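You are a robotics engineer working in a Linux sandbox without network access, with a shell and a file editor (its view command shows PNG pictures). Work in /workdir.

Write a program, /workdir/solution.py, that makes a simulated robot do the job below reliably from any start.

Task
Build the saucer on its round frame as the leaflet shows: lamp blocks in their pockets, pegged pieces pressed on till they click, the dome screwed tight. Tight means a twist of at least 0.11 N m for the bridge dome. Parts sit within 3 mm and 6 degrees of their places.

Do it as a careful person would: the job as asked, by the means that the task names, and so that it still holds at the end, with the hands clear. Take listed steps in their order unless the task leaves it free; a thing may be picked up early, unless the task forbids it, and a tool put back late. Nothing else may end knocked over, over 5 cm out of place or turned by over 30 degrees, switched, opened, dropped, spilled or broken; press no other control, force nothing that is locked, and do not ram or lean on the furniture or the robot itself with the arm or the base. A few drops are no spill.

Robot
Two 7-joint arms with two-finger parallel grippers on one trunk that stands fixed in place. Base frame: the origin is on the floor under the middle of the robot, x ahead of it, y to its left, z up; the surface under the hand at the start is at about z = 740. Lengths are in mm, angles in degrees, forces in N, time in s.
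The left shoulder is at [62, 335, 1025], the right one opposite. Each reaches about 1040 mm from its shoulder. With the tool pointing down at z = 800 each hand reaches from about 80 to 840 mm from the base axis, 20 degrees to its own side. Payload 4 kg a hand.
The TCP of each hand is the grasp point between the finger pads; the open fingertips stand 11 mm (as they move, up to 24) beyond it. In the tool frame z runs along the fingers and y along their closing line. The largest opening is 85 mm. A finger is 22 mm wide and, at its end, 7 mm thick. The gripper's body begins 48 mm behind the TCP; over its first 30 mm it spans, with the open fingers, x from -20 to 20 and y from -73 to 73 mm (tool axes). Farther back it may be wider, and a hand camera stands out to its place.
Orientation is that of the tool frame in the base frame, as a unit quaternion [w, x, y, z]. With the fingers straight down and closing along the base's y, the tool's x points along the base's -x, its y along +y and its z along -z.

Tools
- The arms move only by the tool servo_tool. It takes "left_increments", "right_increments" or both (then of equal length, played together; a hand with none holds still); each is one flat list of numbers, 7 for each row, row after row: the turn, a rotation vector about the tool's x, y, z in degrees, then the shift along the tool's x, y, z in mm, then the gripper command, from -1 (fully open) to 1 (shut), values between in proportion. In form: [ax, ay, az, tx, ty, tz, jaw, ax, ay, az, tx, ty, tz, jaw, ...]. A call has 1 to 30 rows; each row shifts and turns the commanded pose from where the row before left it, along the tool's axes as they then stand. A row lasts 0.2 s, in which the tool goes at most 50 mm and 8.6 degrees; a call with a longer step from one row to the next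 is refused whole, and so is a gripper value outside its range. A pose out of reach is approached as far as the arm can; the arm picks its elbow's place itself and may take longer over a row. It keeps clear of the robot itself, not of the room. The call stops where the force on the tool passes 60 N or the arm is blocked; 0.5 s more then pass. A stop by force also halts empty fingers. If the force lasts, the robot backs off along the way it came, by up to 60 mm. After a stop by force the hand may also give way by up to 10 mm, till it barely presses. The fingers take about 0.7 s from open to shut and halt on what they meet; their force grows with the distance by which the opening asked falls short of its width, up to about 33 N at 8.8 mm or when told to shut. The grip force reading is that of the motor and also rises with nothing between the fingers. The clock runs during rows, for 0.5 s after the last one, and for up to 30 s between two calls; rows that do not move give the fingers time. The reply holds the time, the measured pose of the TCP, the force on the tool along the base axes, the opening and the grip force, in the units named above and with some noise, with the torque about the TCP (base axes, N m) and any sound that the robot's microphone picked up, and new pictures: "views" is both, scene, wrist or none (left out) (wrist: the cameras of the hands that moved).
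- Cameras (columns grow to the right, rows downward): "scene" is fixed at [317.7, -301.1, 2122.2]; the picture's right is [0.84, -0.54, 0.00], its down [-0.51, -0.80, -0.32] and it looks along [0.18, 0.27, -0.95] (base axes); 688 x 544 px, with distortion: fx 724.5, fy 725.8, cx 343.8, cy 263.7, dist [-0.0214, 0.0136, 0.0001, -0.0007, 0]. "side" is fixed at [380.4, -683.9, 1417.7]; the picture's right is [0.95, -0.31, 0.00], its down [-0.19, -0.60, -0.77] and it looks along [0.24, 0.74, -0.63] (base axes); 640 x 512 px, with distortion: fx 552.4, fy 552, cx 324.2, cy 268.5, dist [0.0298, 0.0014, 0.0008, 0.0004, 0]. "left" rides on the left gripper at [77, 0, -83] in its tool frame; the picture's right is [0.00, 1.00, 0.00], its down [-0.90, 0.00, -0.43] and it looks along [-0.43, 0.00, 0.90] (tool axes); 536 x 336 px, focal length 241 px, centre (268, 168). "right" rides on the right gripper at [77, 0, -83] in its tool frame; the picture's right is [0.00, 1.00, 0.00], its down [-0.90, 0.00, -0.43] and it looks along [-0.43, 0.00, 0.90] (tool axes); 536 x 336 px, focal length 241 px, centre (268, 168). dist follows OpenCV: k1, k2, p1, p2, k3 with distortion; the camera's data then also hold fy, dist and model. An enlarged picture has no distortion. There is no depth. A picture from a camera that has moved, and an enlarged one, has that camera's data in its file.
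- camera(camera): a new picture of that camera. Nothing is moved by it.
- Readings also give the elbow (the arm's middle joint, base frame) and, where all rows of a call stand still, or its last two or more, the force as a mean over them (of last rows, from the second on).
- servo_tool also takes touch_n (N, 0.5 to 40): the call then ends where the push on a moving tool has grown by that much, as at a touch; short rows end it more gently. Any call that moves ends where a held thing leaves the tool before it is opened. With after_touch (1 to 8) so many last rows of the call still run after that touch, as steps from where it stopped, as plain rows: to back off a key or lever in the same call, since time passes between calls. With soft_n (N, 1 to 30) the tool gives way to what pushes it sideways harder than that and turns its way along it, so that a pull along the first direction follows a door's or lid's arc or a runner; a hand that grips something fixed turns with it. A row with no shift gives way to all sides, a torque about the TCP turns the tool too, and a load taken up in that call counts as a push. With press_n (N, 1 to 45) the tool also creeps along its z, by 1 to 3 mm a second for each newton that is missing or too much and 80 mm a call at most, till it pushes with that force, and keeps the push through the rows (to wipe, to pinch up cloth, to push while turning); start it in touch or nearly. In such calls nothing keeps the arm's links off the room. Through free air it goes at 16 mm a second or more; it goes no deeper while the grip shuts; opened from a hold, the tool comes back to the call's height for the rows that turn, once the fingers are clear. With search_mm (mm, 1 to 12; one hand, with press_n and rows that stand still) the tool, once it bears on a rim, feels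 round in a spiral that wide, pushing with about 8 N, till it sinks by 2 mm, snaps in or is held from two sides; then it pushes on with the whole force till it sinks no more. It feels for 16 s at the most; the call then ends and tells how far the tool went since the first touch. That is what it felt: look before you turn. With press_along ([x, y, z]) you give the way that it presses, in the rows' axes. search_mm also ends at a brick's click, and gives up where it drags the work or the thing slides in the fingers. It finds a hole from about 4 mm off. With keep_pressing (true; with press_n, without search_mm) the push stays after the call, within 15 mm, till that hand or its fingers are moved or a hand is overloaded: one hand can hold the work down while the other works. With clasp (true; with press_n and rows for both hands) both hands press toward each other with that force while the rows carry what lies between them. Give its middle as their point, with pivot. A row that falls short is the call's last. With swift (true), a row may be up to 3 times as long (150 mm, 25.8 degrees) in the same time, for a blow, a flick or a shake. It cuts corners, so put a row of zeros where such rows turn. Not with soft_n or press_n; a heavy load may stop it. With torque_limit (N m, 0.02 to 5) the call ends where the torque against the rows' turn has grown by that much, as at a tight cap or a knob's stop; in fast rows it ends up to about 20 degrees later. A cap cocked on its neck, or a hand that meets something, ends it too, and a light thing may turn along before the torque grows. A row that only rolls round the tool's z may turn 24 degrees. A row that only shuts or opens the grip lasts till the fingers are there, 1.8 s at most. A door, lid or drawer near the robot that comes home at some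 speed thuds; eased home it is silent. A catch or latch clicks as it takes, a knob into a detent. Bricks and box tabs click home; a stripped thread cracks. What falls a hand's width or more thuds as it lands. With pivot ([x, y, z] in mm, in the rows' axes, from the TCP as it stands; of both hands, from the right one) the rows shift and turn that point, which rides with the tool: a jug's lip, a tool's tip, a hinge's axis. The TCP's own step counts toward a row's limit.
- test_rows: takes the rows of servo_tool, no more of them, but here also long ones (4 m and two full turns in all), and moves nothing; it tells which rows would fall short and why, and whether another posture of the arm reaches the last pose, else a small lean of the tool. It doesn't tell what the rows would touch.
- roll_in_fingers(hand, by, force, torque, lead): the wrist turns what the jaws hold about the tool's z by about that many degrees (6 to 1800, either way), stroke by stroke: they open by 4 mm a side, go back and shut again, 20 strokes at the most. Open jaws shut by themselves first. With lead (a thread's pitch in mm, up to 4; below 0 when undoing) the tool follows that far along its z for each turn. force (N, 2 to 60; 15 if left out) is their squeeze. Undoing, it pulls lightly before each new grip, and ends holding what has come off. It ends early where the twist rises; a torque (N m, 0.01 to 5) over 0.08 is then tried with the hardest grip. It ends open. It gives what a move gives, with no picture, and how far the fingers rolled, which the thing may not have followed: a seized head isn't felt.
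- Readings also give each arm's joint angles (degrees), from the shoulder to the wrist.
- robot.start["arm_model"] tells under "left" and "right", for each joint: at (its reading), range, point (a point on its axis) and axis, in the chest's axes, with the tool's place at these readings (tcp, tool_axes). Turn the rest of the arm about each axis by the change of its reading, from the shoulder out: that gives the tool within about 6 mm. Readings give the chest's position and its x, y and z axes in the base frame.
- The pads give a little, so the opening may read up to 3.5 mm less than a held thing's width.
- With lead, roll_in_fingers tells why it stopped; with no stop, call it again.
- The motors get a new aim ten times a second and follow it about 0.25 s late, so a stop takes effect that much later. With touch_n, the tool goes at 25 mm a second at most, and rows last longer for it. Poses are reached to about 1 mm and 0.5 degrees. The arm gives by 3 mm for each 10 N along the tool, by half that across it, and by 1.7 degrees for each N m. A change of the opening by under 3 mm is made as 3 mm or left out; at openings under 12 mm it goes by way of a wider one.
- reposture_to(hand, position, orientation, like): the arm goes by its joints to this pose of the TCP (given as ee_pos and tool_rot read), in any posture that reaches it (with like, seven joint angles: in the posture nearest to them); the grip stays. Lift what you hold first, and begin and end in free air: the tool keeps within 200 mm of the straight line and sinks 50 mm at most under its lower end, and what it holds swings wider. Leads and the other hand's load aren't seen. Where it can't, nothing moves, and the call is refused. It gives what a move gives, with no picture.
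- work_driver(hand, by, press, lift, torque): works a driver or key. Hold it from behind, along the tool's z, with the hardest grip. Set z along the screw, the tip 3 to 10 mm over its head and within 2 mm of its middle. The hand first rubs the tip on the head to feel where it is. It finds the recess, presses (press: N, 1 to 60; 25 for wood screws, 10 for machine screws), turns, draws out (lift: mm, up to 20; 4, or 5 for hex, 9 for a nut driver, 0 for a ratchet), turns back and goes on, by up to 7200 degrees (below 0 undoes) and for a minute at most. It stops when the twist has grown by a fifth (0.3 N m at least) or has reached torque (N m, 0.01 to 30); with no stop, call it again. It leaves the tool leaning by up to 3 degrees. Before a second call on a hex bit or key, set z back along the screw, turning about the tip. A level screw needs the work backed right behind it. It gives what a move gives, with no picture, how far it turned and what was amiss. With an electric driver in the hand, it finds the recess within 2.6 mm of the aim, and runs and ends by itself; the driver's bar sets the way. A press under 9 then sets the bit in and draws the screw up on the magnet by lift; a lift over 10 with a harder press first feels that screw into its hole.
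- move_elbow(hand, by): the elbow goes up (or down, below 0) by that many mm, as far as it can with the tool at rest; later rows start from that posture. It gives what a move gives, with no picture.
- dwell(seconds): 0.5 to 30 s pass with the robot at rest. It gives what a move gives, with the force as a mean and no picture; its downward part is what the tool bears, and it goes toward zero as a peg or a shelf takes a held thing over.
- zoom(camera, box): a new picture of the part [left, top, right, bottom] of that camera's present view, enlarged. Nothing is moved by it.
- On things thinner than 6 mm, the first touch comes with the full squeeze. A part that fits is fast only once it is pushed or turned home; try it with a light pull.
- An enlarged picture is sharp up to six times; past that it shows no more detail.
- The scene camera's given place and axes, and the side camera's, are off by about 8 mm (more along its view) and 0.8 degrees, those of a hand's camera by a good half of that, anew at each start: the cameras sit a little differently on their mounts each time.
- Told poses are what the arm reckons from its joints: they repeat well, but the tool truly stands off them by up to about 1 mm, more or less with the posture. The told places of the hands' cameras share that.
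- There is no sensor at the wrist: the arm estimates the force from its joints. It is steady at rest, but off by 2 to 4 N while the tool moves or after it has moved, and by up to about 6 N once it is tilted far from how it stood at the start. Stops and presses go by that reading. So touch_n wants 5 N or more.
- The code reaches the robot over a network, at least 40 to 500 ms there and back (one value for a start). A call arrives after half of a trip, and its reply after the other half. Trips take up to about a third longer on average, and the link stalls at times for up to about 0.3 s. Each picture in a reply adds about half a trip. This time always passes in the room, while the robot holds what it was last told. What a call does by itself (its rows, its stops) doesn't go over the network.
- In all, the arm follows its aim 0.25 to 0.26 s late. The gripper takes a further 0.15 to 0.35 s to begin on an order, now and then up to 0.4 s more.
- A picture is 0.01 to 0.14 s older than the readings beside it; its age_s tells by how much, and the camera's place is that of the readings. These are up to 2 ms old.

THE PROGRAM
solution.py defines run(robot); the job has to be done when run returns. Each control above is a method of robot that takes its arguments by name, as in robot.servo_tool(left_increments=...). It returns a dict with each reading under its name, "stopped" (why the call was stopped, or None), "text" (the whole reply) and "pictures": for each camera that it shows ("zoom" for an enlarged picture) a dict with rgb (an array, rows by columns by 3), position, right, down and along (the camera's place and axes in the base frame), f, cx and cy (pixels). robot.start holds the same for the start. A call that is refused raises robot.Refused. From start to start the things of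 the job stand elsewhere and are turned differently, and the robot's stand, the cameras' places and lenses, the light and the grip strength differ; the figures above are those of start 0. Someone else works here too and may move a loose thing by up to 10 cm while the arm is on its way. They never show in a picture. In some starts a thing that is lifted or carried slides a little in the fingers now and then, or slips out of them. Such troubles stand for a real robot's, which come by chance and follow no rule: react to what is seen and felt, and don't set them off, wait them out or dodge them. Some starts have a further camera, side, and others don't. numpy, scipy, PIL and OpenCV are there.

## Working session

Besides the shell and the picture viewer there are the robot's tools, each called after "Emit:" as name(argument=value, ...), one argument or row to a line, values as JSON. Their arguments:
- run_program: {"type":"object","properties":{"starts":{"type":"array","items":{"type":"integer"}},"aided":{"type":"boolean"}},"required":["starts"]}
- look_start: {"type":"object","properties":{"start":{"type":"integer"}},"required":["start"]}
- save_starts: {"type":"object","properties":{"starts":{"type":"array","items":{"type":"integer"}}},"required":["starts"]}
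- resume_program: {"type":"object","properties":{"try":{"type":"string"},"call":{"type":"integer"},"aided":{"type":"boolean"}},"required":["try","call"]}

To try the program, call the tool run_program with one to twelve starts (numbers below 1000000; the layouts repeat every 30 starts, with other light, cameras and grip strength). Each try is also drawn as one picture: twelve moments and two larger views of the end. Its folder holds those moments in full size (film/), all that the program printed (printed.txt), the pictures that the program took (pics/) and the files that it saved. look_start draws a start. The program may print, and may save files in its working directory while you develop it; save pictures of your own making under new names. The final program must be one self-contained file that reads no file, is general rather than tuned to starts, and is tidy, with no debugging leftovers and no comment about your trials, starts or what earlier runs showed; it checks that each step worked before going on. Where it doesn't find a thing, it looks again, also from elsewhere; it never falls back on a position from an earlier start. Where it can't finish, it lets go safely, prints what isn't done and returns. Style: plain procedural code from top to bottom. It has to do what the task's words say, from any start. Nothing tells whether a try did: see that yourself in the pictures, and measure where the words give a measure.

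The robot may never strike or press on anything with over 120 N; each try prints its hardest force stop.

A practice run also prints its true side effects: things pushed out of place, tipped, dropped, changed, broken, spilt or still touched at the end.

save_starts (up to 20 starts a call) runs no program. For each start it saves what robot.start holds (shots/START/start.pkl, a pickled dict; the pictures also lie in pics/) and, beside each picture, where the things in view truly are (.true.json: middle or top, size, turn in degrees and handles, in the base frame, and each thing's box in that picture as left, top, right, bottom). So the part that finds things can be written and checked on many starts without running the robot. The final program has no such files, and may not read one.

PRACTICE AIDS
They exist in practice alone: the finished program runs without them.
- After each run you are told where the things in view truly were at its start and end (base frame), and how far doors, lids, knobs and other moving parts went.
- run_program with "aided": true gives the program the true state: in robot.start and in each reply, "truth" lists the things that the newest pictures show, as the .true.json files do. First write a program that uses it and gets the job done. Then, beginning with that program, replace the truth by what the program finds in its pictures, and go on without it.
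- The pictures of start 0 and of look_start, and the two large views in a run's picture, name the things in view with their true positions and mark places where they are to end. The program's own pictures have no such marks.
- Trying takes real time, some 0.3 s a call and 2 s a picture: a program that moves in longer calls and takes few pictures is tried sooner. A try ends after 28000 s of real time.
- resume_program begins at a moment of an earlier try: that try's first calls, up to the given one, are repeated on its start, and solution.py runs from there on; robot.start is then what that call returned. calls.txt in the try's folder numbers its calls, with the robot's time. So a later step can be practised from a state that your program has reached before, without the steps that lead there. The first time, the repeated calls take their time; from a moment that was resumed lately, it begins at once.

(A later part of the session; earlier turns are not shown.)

View /workdir/v/a.png

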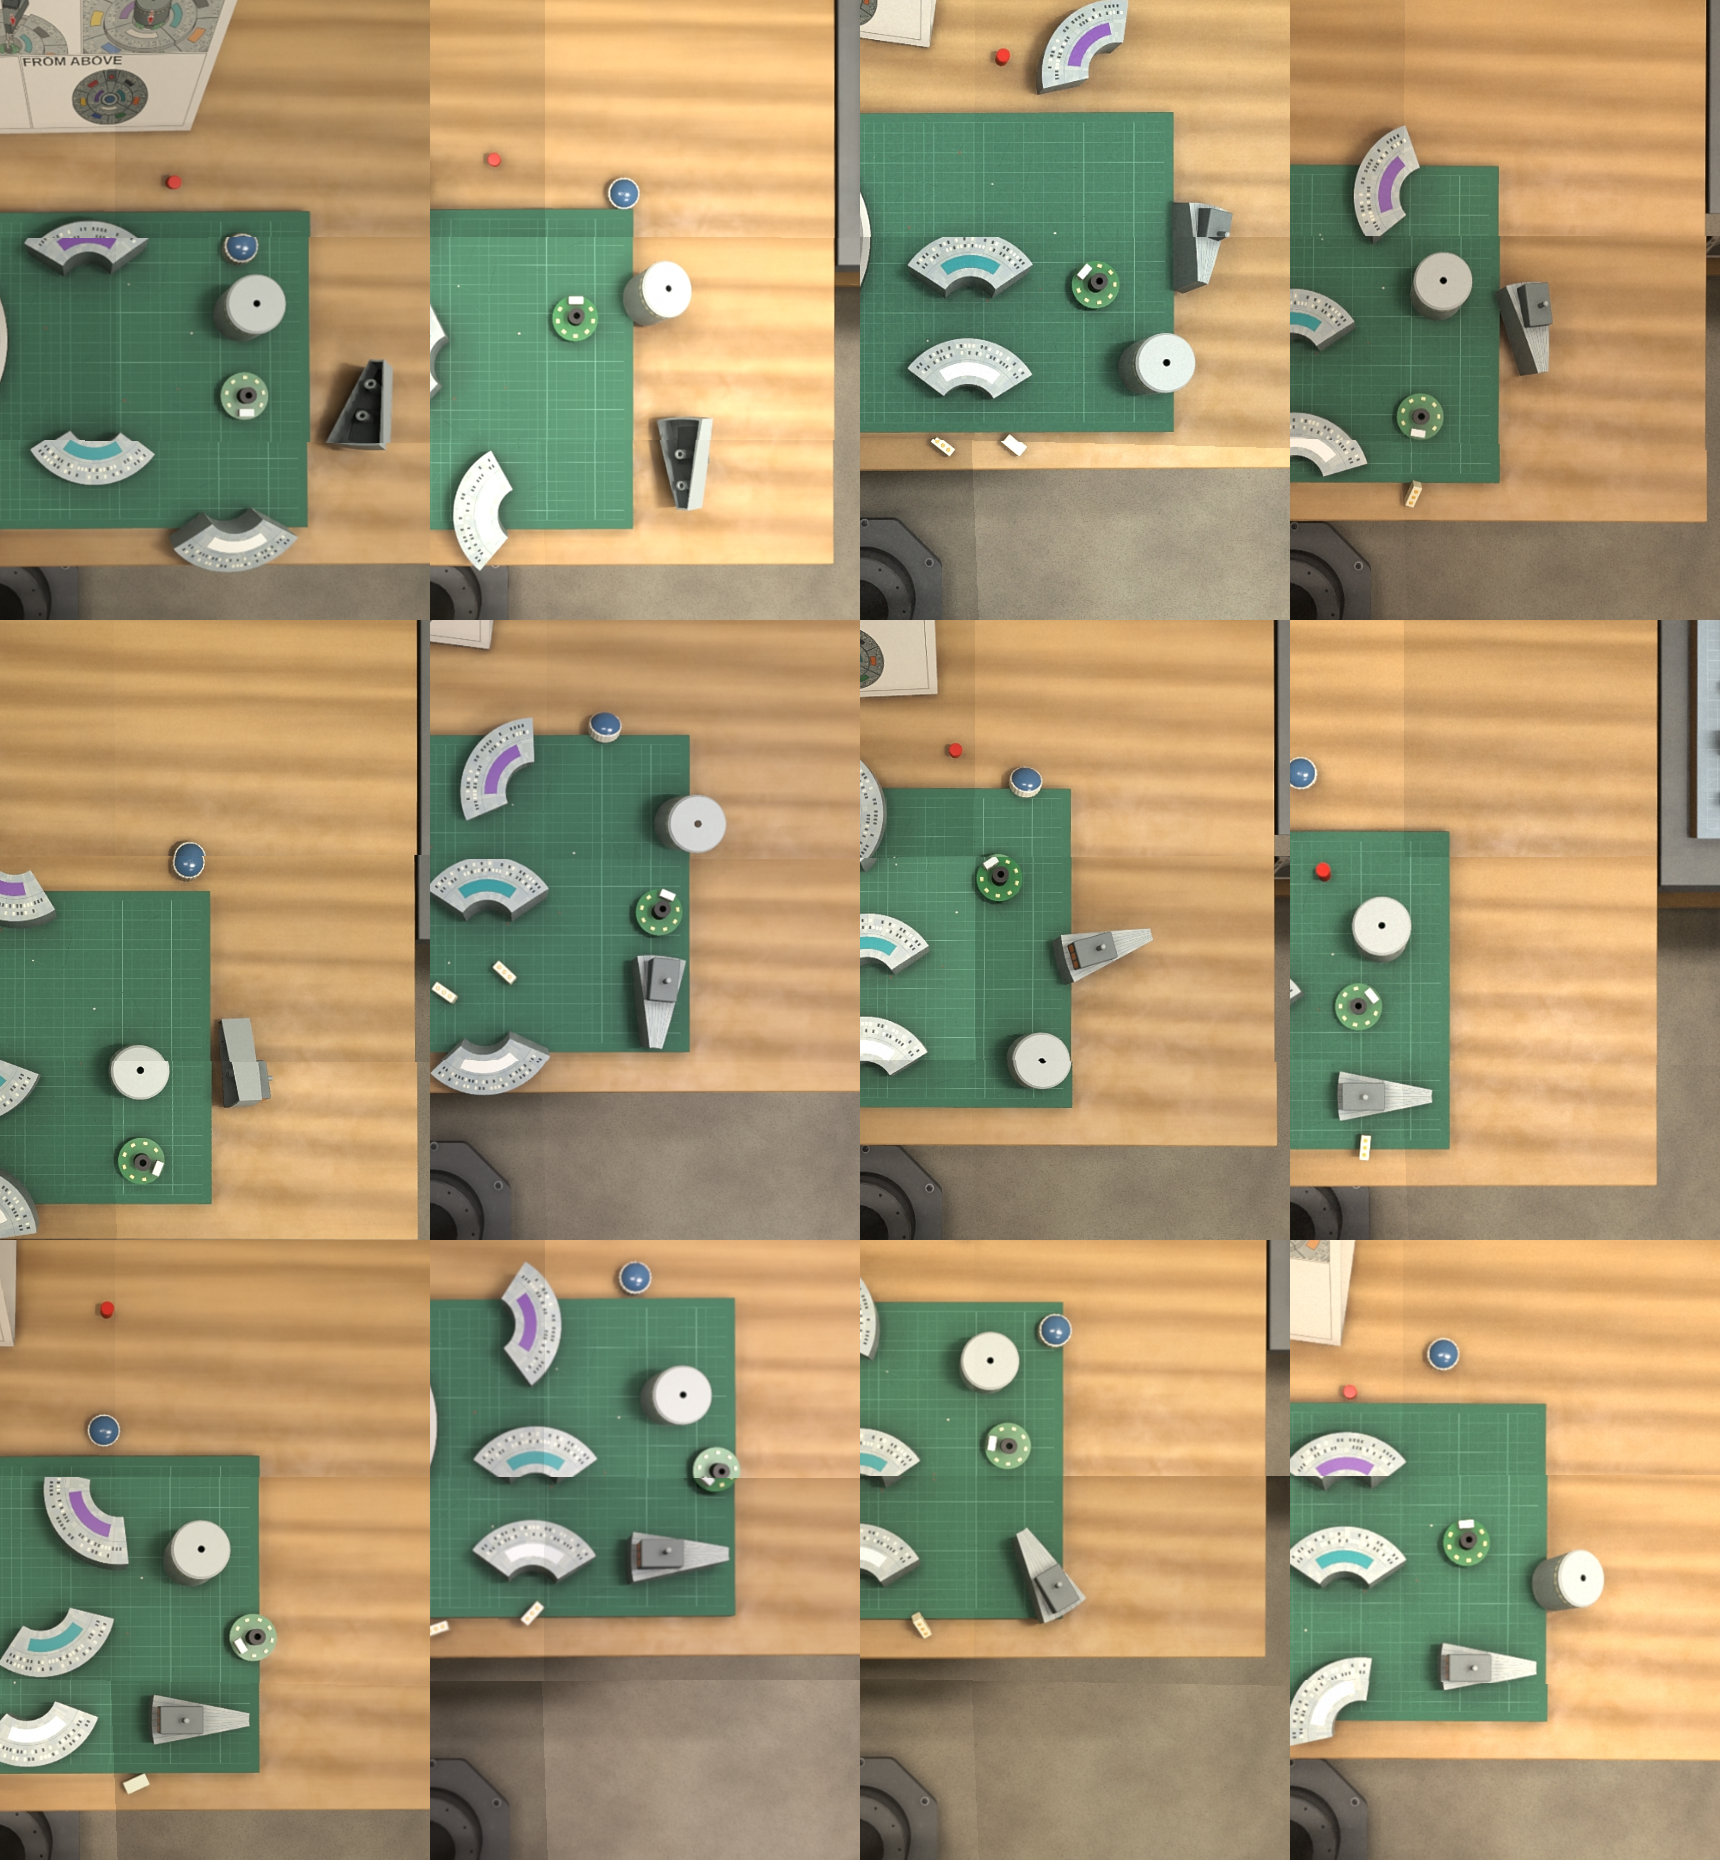

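```bash
cd /workdir; ls; ls src dev runs | head -100
```

```text
dev
pics
runs
shots
solution.py
src
start0
v
dev:
ba.py
ba7.pkl
base.py
f1.py
f2.py
f3.py
f4.py
f5.py
fitlib.py
geo.py
kin.py
main_survey.py
ortho.py
t1.py
tile.py

runs:
003_start7
004_start7
005_start7
006_start7
007_start7
008_start2
009_start11
009_start15
009_start18
009_start20
009_start21
009_start22
009_start23
009_start26
009_start28
009_start29
009_start4
009_start5

src:
10_geom.py
20_arm.py
30_move.py
40_cam.py
```

```bash
cd /workdir; cat src/*.py; cat dev/main_survey.py
```

```text
"""Builds the saucer model on its frame, in the order of the leaflet.

Every part is found and measured with the hand cameras by fitting its edges.  Poses are 4 x 4
matrices in the base frame; lengths are in mm, angles in degrees.
"""
import cv2
import numpy as np
from scipy import ndimage
from scipy.spatial.transform import Rotation

HANDS = ("left", "right")
UP = np.array([0.0, 0.0, 1.0])
S = {}  # all that is known about the robot and the table in this run


# ---------------------------------------------------------------- poses

def unit(v):
    return np.asarray(v, float) / max(np.linalg.norm(v), 1e-9)


def turn(vector):
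    """The pose that turns by a rotation vector."""
    T = np.eye(4)
    T[:3, :3] = cv2.Rodrigues(np.radians(np.asarray(vector, float)))[0]
    return T


def yaw(angle):
    return turn([0, 0, angle])


def shift(x, y=None, z=None):
    T = np.eye(4)
    T[:3, 3] = x if y is None else (x, y, z)
    return T


def inv(T):
    I = np.eye(4)
    I[:3, :3] = T[:3, :3].T
    I[:3, 3] = -T[:3, :3].T @ T[:3, 3]
    return I


def apply(T, points):
    return np.asarray(points, float) @ T[:3, :3].T + T[:3, 3]


def placed(T, position):
    """The orientation of T at another position."""
    T = T.copy()
    T[:3, 3] = position
    return T


def about(point, vector):
    """The motion that turns by a rotation vector about a point."""
    return shift(point) @ turn(vector) @ shift(-np.asarray(point, float))


def rotvec(T):
    return Rotation.from_matrix(T[:3, :3]).as_rotvec(degrees=True)


def angle_between(a, b):
    return np.degrees(np.arctan2(np.linalg.norm(np.cross(a, b)), np.dot(a, b)))


def heading(v):
    return np.degrees(np.arctan2(v[1], v[0]))


def wrap(angle, period=360):
    return (angle + period / 2) % period - period / 2


def polar(r, angle, z=0.0):
    r, angle, z = np.broadcast_arrays(r, np.radians(angle), z)
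    return np.stack([r * np.cos(angle), r * np.sin(angle), z], -1).astype(float)


def blend(A, B, share):
    """The pose that lies a share of the way from A to B."""
    return placed(A @ turn(share * rotvec(inv(A) @ B)), A[:3, 3] + share * (B[:3, 3] - A[:3, 3]))


def distance(A, B):
    """How far apart two poses are, in mm and in degrees."""
    return np.linalg.norm(A[:3, 3] - B[:3, 3]), np.linalg.norm(rotvec(inv(A) @ B))


DOWN = turn([0, 180, 0])  # fingers down, camera towards the robot


# ---------------------------------------------------------------- arm model

def joints(hand):
    return np.array(S["reply"][hand + "_joint angles"], float)


def forward(hand, q):
    """The tool pose at joint angles q, with a point on each joint and its axis."""
    model = S["arms"][hand]
    T, points, axes = S["chest"], [], []
    for point, axis, angle in zip(model["point"], model["axis"], q - model["at"]):
        points.append(T[:3, :3] @ point + T[:3, 3])
        axes.append(T[:3, :3] @ axis)
        step = turn(axis * angle)
        step[:3, 3] = point - step[:3, :3] @ point
        T = T @ step
    return T @ model["tool"], np.array(points), np.array(axes)


def elbow_lean(hand, points):
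    """How far the elbow leans outwards from the top of its circle."""
    along = unit(points[5] - points[1])
    top = unit(UP - along * along[2])
    out = np.cross(top, along) * (1 if hand == "left" else -1)
    return np.degrees(np.arctan2((points[3] - points[1]) @ out, (points[3] - points[1]) @ top))


def joint_step(hand, q, goal, lean=None):
    """One least-squares step of the joints towards a pose, and the miss before it."""
    T, points, axes = forward(hand, q)
    error = np.r_[(goal[:3, 3] - T[:3, 3]) / 1000, np.radians(rotvec(goal @ inv(T)))]
    J = np.r_[np.cross(axes, (T[:3, 3] - points) / 1000).T, axes.T]
    step = np.degrees(J.T @ np.linalg.solve(J @ J.T + 1e-5 * np.eye(6), error))
    if lean is not None:
        free = np.linalg.svd(J)[2][-1]
        now = elbow_lean(hand, points)
        rate = elbow_lean(hand, forward(hand, q + free)[1]) - now
        step = step + free * np.clip((lean - now) * rate / (rate ** 2 + 0.02), -15, 15)
    return q + step * min(1, 25 / max(np.abs(step).max(), 1e-9)), np.linalg.norm(error)


def joint_room(hand, q):
    """The smallest distance of a joint from the end of its range."""
    low, high = S["arms"][hand]["range"].T
    return min((q - low).min(), (high - q).min(), q[3] - 8)


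def within_reach(hand, T, spare=0):
    wrist = T[:3, 3] - S["arms"][hand]["hand_length"] * T[:3, 2]
    span = np.linalg.norm(wrist - S["arms"][hand]["shoulder"])
    return 265 < span < S["arms"][hand]["length"] - 5 - spare


def posture(hand, T, lean=12):
    """Joint angles with the elbow up that put the tool at T, or None."""
    if not within_reach(hand, T):
        return None
    arm = S["arms"][hand]
    wrist = T[:3, 3] - arm["hand_length"] * T[:3, 2]
    q = np.array([0.0, 35, 0, 75, 0, 65, 0])
    side = forward(hand, q)[2][0, 2]
    q[0] = side * heading(wrist - arm["shoulder"])
    now, _, axes = forward(hand, q)
    q[6] = rotvec(T @ inv(now)) @ axes[6]
    for _ in range(25):
        before = q
        q, miss = joint_step(hand, q, T, lean)
        if miss < 1e-3 and np.abs(q - before).max() < 0.5:
            q[6] = wrap(q[6])
            return q
    return None


def follow(hand, q, poses):
    """The joint angles after the tool has gone through the poses, and the least room on the way."""
    room, start = joint_room(hand, q), forward(hand, q)[0]
    for goal in poses:
        mm, degrees = distance(start, goal)
        count = int(max(mm / 60, degrees / 20)) + 1
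        for share in np.arange(1, count + 1) / count:
            T = blend(start, goal, share)
            if not within_reach(hand, T):
                return q, -90.0
            for _ in range(4):
                q, miss = joint_step(hand, q, T)
                if miss < 0.01:
                    break
            room = min(room, joint_room(hand, q))
        start = goal
    return q, room


def read_arms(start):
    S["chest"] = shift(start["chest position"])
    S["chest"][:3, :3] = np.array(start["chest axes"]).T
    S["arms"] = {}
    for hand in HANDS:
        told = start["arm_model"][hand]
        arm = {key: np.array(told[key], float) for key in ("at", "range", "point")}
        arm["axis"] = np.array([unit(axis) for axis in told["axis"]])
        arm["tool"] = shift(told["tcp"])
        arm["tool"][:3, :3] = Rotation.from_matrix(np.array(told["tool_axes"]).T).as_matrix()
        shoulder, elbow, wrist = arm["point"][[1, 3, 5]]
        arm["shoulder"] = apply(S["chest"], shoulder)
        arm["length"] = np.linalg.norm(elbow - shoulder) + np.linalg.norm(wrist - elbow)
        arm["hand_length"] = np.linalg.norm(told["tcp"] - wrist)
        S["arms"][hand] = arm


# ---------------------------------------------------------------- moving

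def tool(hand):
    """The measured pose of a hand's TCP."""
    w, x, y, z = S["reply"][hand + "_tool_rot"]
    T = shift(S["reply"][hand + "_ee_pos"])
    T[:3, :3] = Rotation.from_quat([x, y, z, w]).as_matrix()
    return T


def gap(hand):
    return S["reply"][hand + "_finger_gap"]


def force(hand):
    return np.array(S["reply"][hand + "_ft_force"], float)


def call(name, **arguments):
    """Runs a control of the robot and keeps its readings."""
    reply = getattr(S["robot"], name)(**arguments)
    S["reply"] = {**S["reply"], **reply}
    return reply


def send(hand, rows, **options):
    """Plays rows of (turn, shift) with the present opening.  Returns the last reply."""
    jaw = float(np.clip(1 - S["opening"][hand] / 42.5, -1, 1))
    for first in range(0, len(rows), 30):
        flat = [float(v) for row in rows[first:first + 30] for v in (*row, jaw)]
        reply = call("servo_tool", **{hand + "_increments": flat}, views="none", **options)
        if reply["stopped"]:
            break
    return reply


def still(count):
    return [np.zeros(6)] * count


def move(hand, poses, step=45.0, rest=0, opening=None, **options):
    """Takes the tool straight through the poses.  Tells whether it got to the last one."""
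    if opening is not None:
        S["opening"][hand] = opening
    rows, start = [], S["aim"][hand]
    for goal in poses:
        mm, degrees = distance(start, goal)
        count = int(max(mm / step, degrees / min(8.0, step / 3))) + 1
        stops = [blend(start, goal, i / count) for i in range(count + 1)]
        rows += [np.r_[rotvec(D), D[:3, 3]] for D in (inv(a) @ b for a, b in zip(stops, stops[1:]))]
        start = goal
    reply = send(hand, rows + still(rest), **options)
    mm, degrees = distance(tool(hand), start)
    arrived = not reply["stopped"] and mm < 4 and degrees < 2
    S["aim"][hand] = start if arrived else tool(hand)
    return arrived


def routes(start, goal):
    """The two ways round from one tool pose to another, each as a list of poses."""
    lean_a, lean_b = (turn(unit(np.cross(-UP, T[:3, 2])) * angle_between(-UP, T[:3, 2])) for T in (start, goal))
    from_yaw, to_yaw = (heading((inv(L) @ T)[:3, 0]) for L, T in ((lean_a, start), (lean_b, goal)))
    short = wrap(to_yaw - from_yaw)
    for angle in (short, short - np.copysign(360, short)):
        count = int(abs(angle) / 60) + 1
        yield [placed(blend(lean_a, lean_b, s) @ yaw(s * angle) @ inv(lean_a) @ start,
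                      start[:3, 3] + s * (goal[:3, 3] - start[:3, 3]))
               for s in np.arange(1, count + 1) / count]


def best_route(hand, q, start, goal):
    """The route that keeps the joints in their ranges: its poses, the last joint angles, the room."""
    best = None
    for poses in routes(start, goal):
        end, room = follow(hand, q, poses)
        if best is None or room > best[2] + 1:
            best = poses, end, room
        if room > 12:
            break
    return best


def raise_elbow(hand):
    """Brings the elbow back towards the top of its circle where it has wandered off."""
    points = forward(hand, joints(hand))[1]
    lean = elbow_lean(hand, points)
    if abs(lean - 8) > 22:
        along = unit(points[5] - points[1])
        radius = np.linalg.norm(np.cross(points[3] - points[1], along)) * np.hypot(*along[:2])
        rise = radius * (np.cos(np.radians(12 if lean > 0 else 3)) - np.cos(np.radians(lean)))
        if rise > 4:
            call("move_elbow", hand=hand, by=float(rise))


def travel(hand, goal, height=0.0, **options):
    """Goes to a pose in free air, crossing the table no lower than the given height."""
    start = S["aim"][hand]
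    lifted = [placed(T, [*T[:2, 3], max(T[2, 3], height)]) for T in (start, goal)]
    q = follow(hand, joints(hand), lifted[:1])[0]
    poses, _, room = best_route(hand, q, *lifted)
    wanted = posture(hand, lifted[1])
    if room < 2 and wanted is not None:
        return reposture(hand, goal) and move(hand, [goal], **options)
    return move(hand, lifted[:1] + poses + [goal], **options)


def reposture(hand, goal):
    """Swings the arm by its joints to its usual posture, well above a pose."""
    here = S["aim"][hand]
    move(hand, [placed(here, [*here[:2, 3], max(here[2, 3], S["table"] + 200)])])
    above = placed(goal, [*goal[:2, 3], max(goal[2, 3], S["table"] + 200)])
    for _ in range(8):
        q = posture(hand, above)
        if q is not None:
            x, y, z, w = Rotation.from_matrix(above[:3, :3]).as_quat()
            try:
                call("reposture_to", hand=hand, position=above[:3, 3].tolist(),
                     orientation=[float(w), float(x), float(y), float(z)], like=np.clip(q, -174, 174).tolist())
            except S["robot"].Refused:
                return False
            S["aim"][hand] = tool(hand)
            return True
        above = shift(-15 * unit(above[:3, 3] - S["arms"][hand]["shoulder"])) @ above
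    return False


# ---------------------------------------------------------------- cameras

MOUNT = shift(77, 0, -83) @ turn([0, -25.5, 0]) @ yaw(90)  # a hand camera in its tool frame
WIDTH, HEIGHT, FOCAL = 536, 336, 240.7


def camera_pose(view):
    return view["tool"] @ S["mount"][view["hand"]]


def project(view, points):
    """The pixels of points in the base frame."""
    d = apply(inv(camera_pose(view)), points)
    return view["centre"] + view["f"] * d[..., :2] / np.maximum(d[..., 2:], 1)


def picture(hand, box):
    """An enlarged picture of a part of a hand camera's view."""
    shot = S["robot"].zoom(camera=hand, box=[float(v) for v in box])["pictures"]["zoom"]
    told = shift(shot["position"])
    told[:3, :3] = Rotation.from_matrix(np.stack([shot["right"], shot["down"], shot["along"]], 1)).as_matrix()
    return {"hand": hand, "tool": tool(hand), "told": told @ inv(MOUNT), "gap": gap(hand), "f": shot["f"], "rgb": shot["rgb"],
            "centre": np.array([shot["cx"], shot["cy"]]) - 0.5}

import pickle
def run(robot):
    S.update(robot=robot, reply=dict(robot.start), table=740.0)
    read_arms(robot.start)
    S["aim"] = {h: tool(h) for h in HANDS}; S["opening"] = {h: 85 for h in HANDS}; S["mount"] = {h: MOUNT for h in HANDS}
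    V = []
    for h, side in (("left", 1), ("right", -1)):
        for x, t in ((660, 25.5), (440, 25.5), (400, 0)):
            cam = placed(yaw(180) @ turn([0, t, 0]) @ DOWN @ MOUNT, [x, side * 230, 1140])
            ok = travel(h, cam @ inv(MOUNT), rest=3)
            if not ok: print('not ok', h, x)
            for b in ([0, 10, 290, 192], [246, 10, 536, 192]):
                V.append(picture(h, b))
            raise_elbow(h)
        travel(h, placed(yaw(180) @ DOWN, [330, side * 380, 1020]))
    pickle.dump(V, open('survey.pkl', 'wb'))
```

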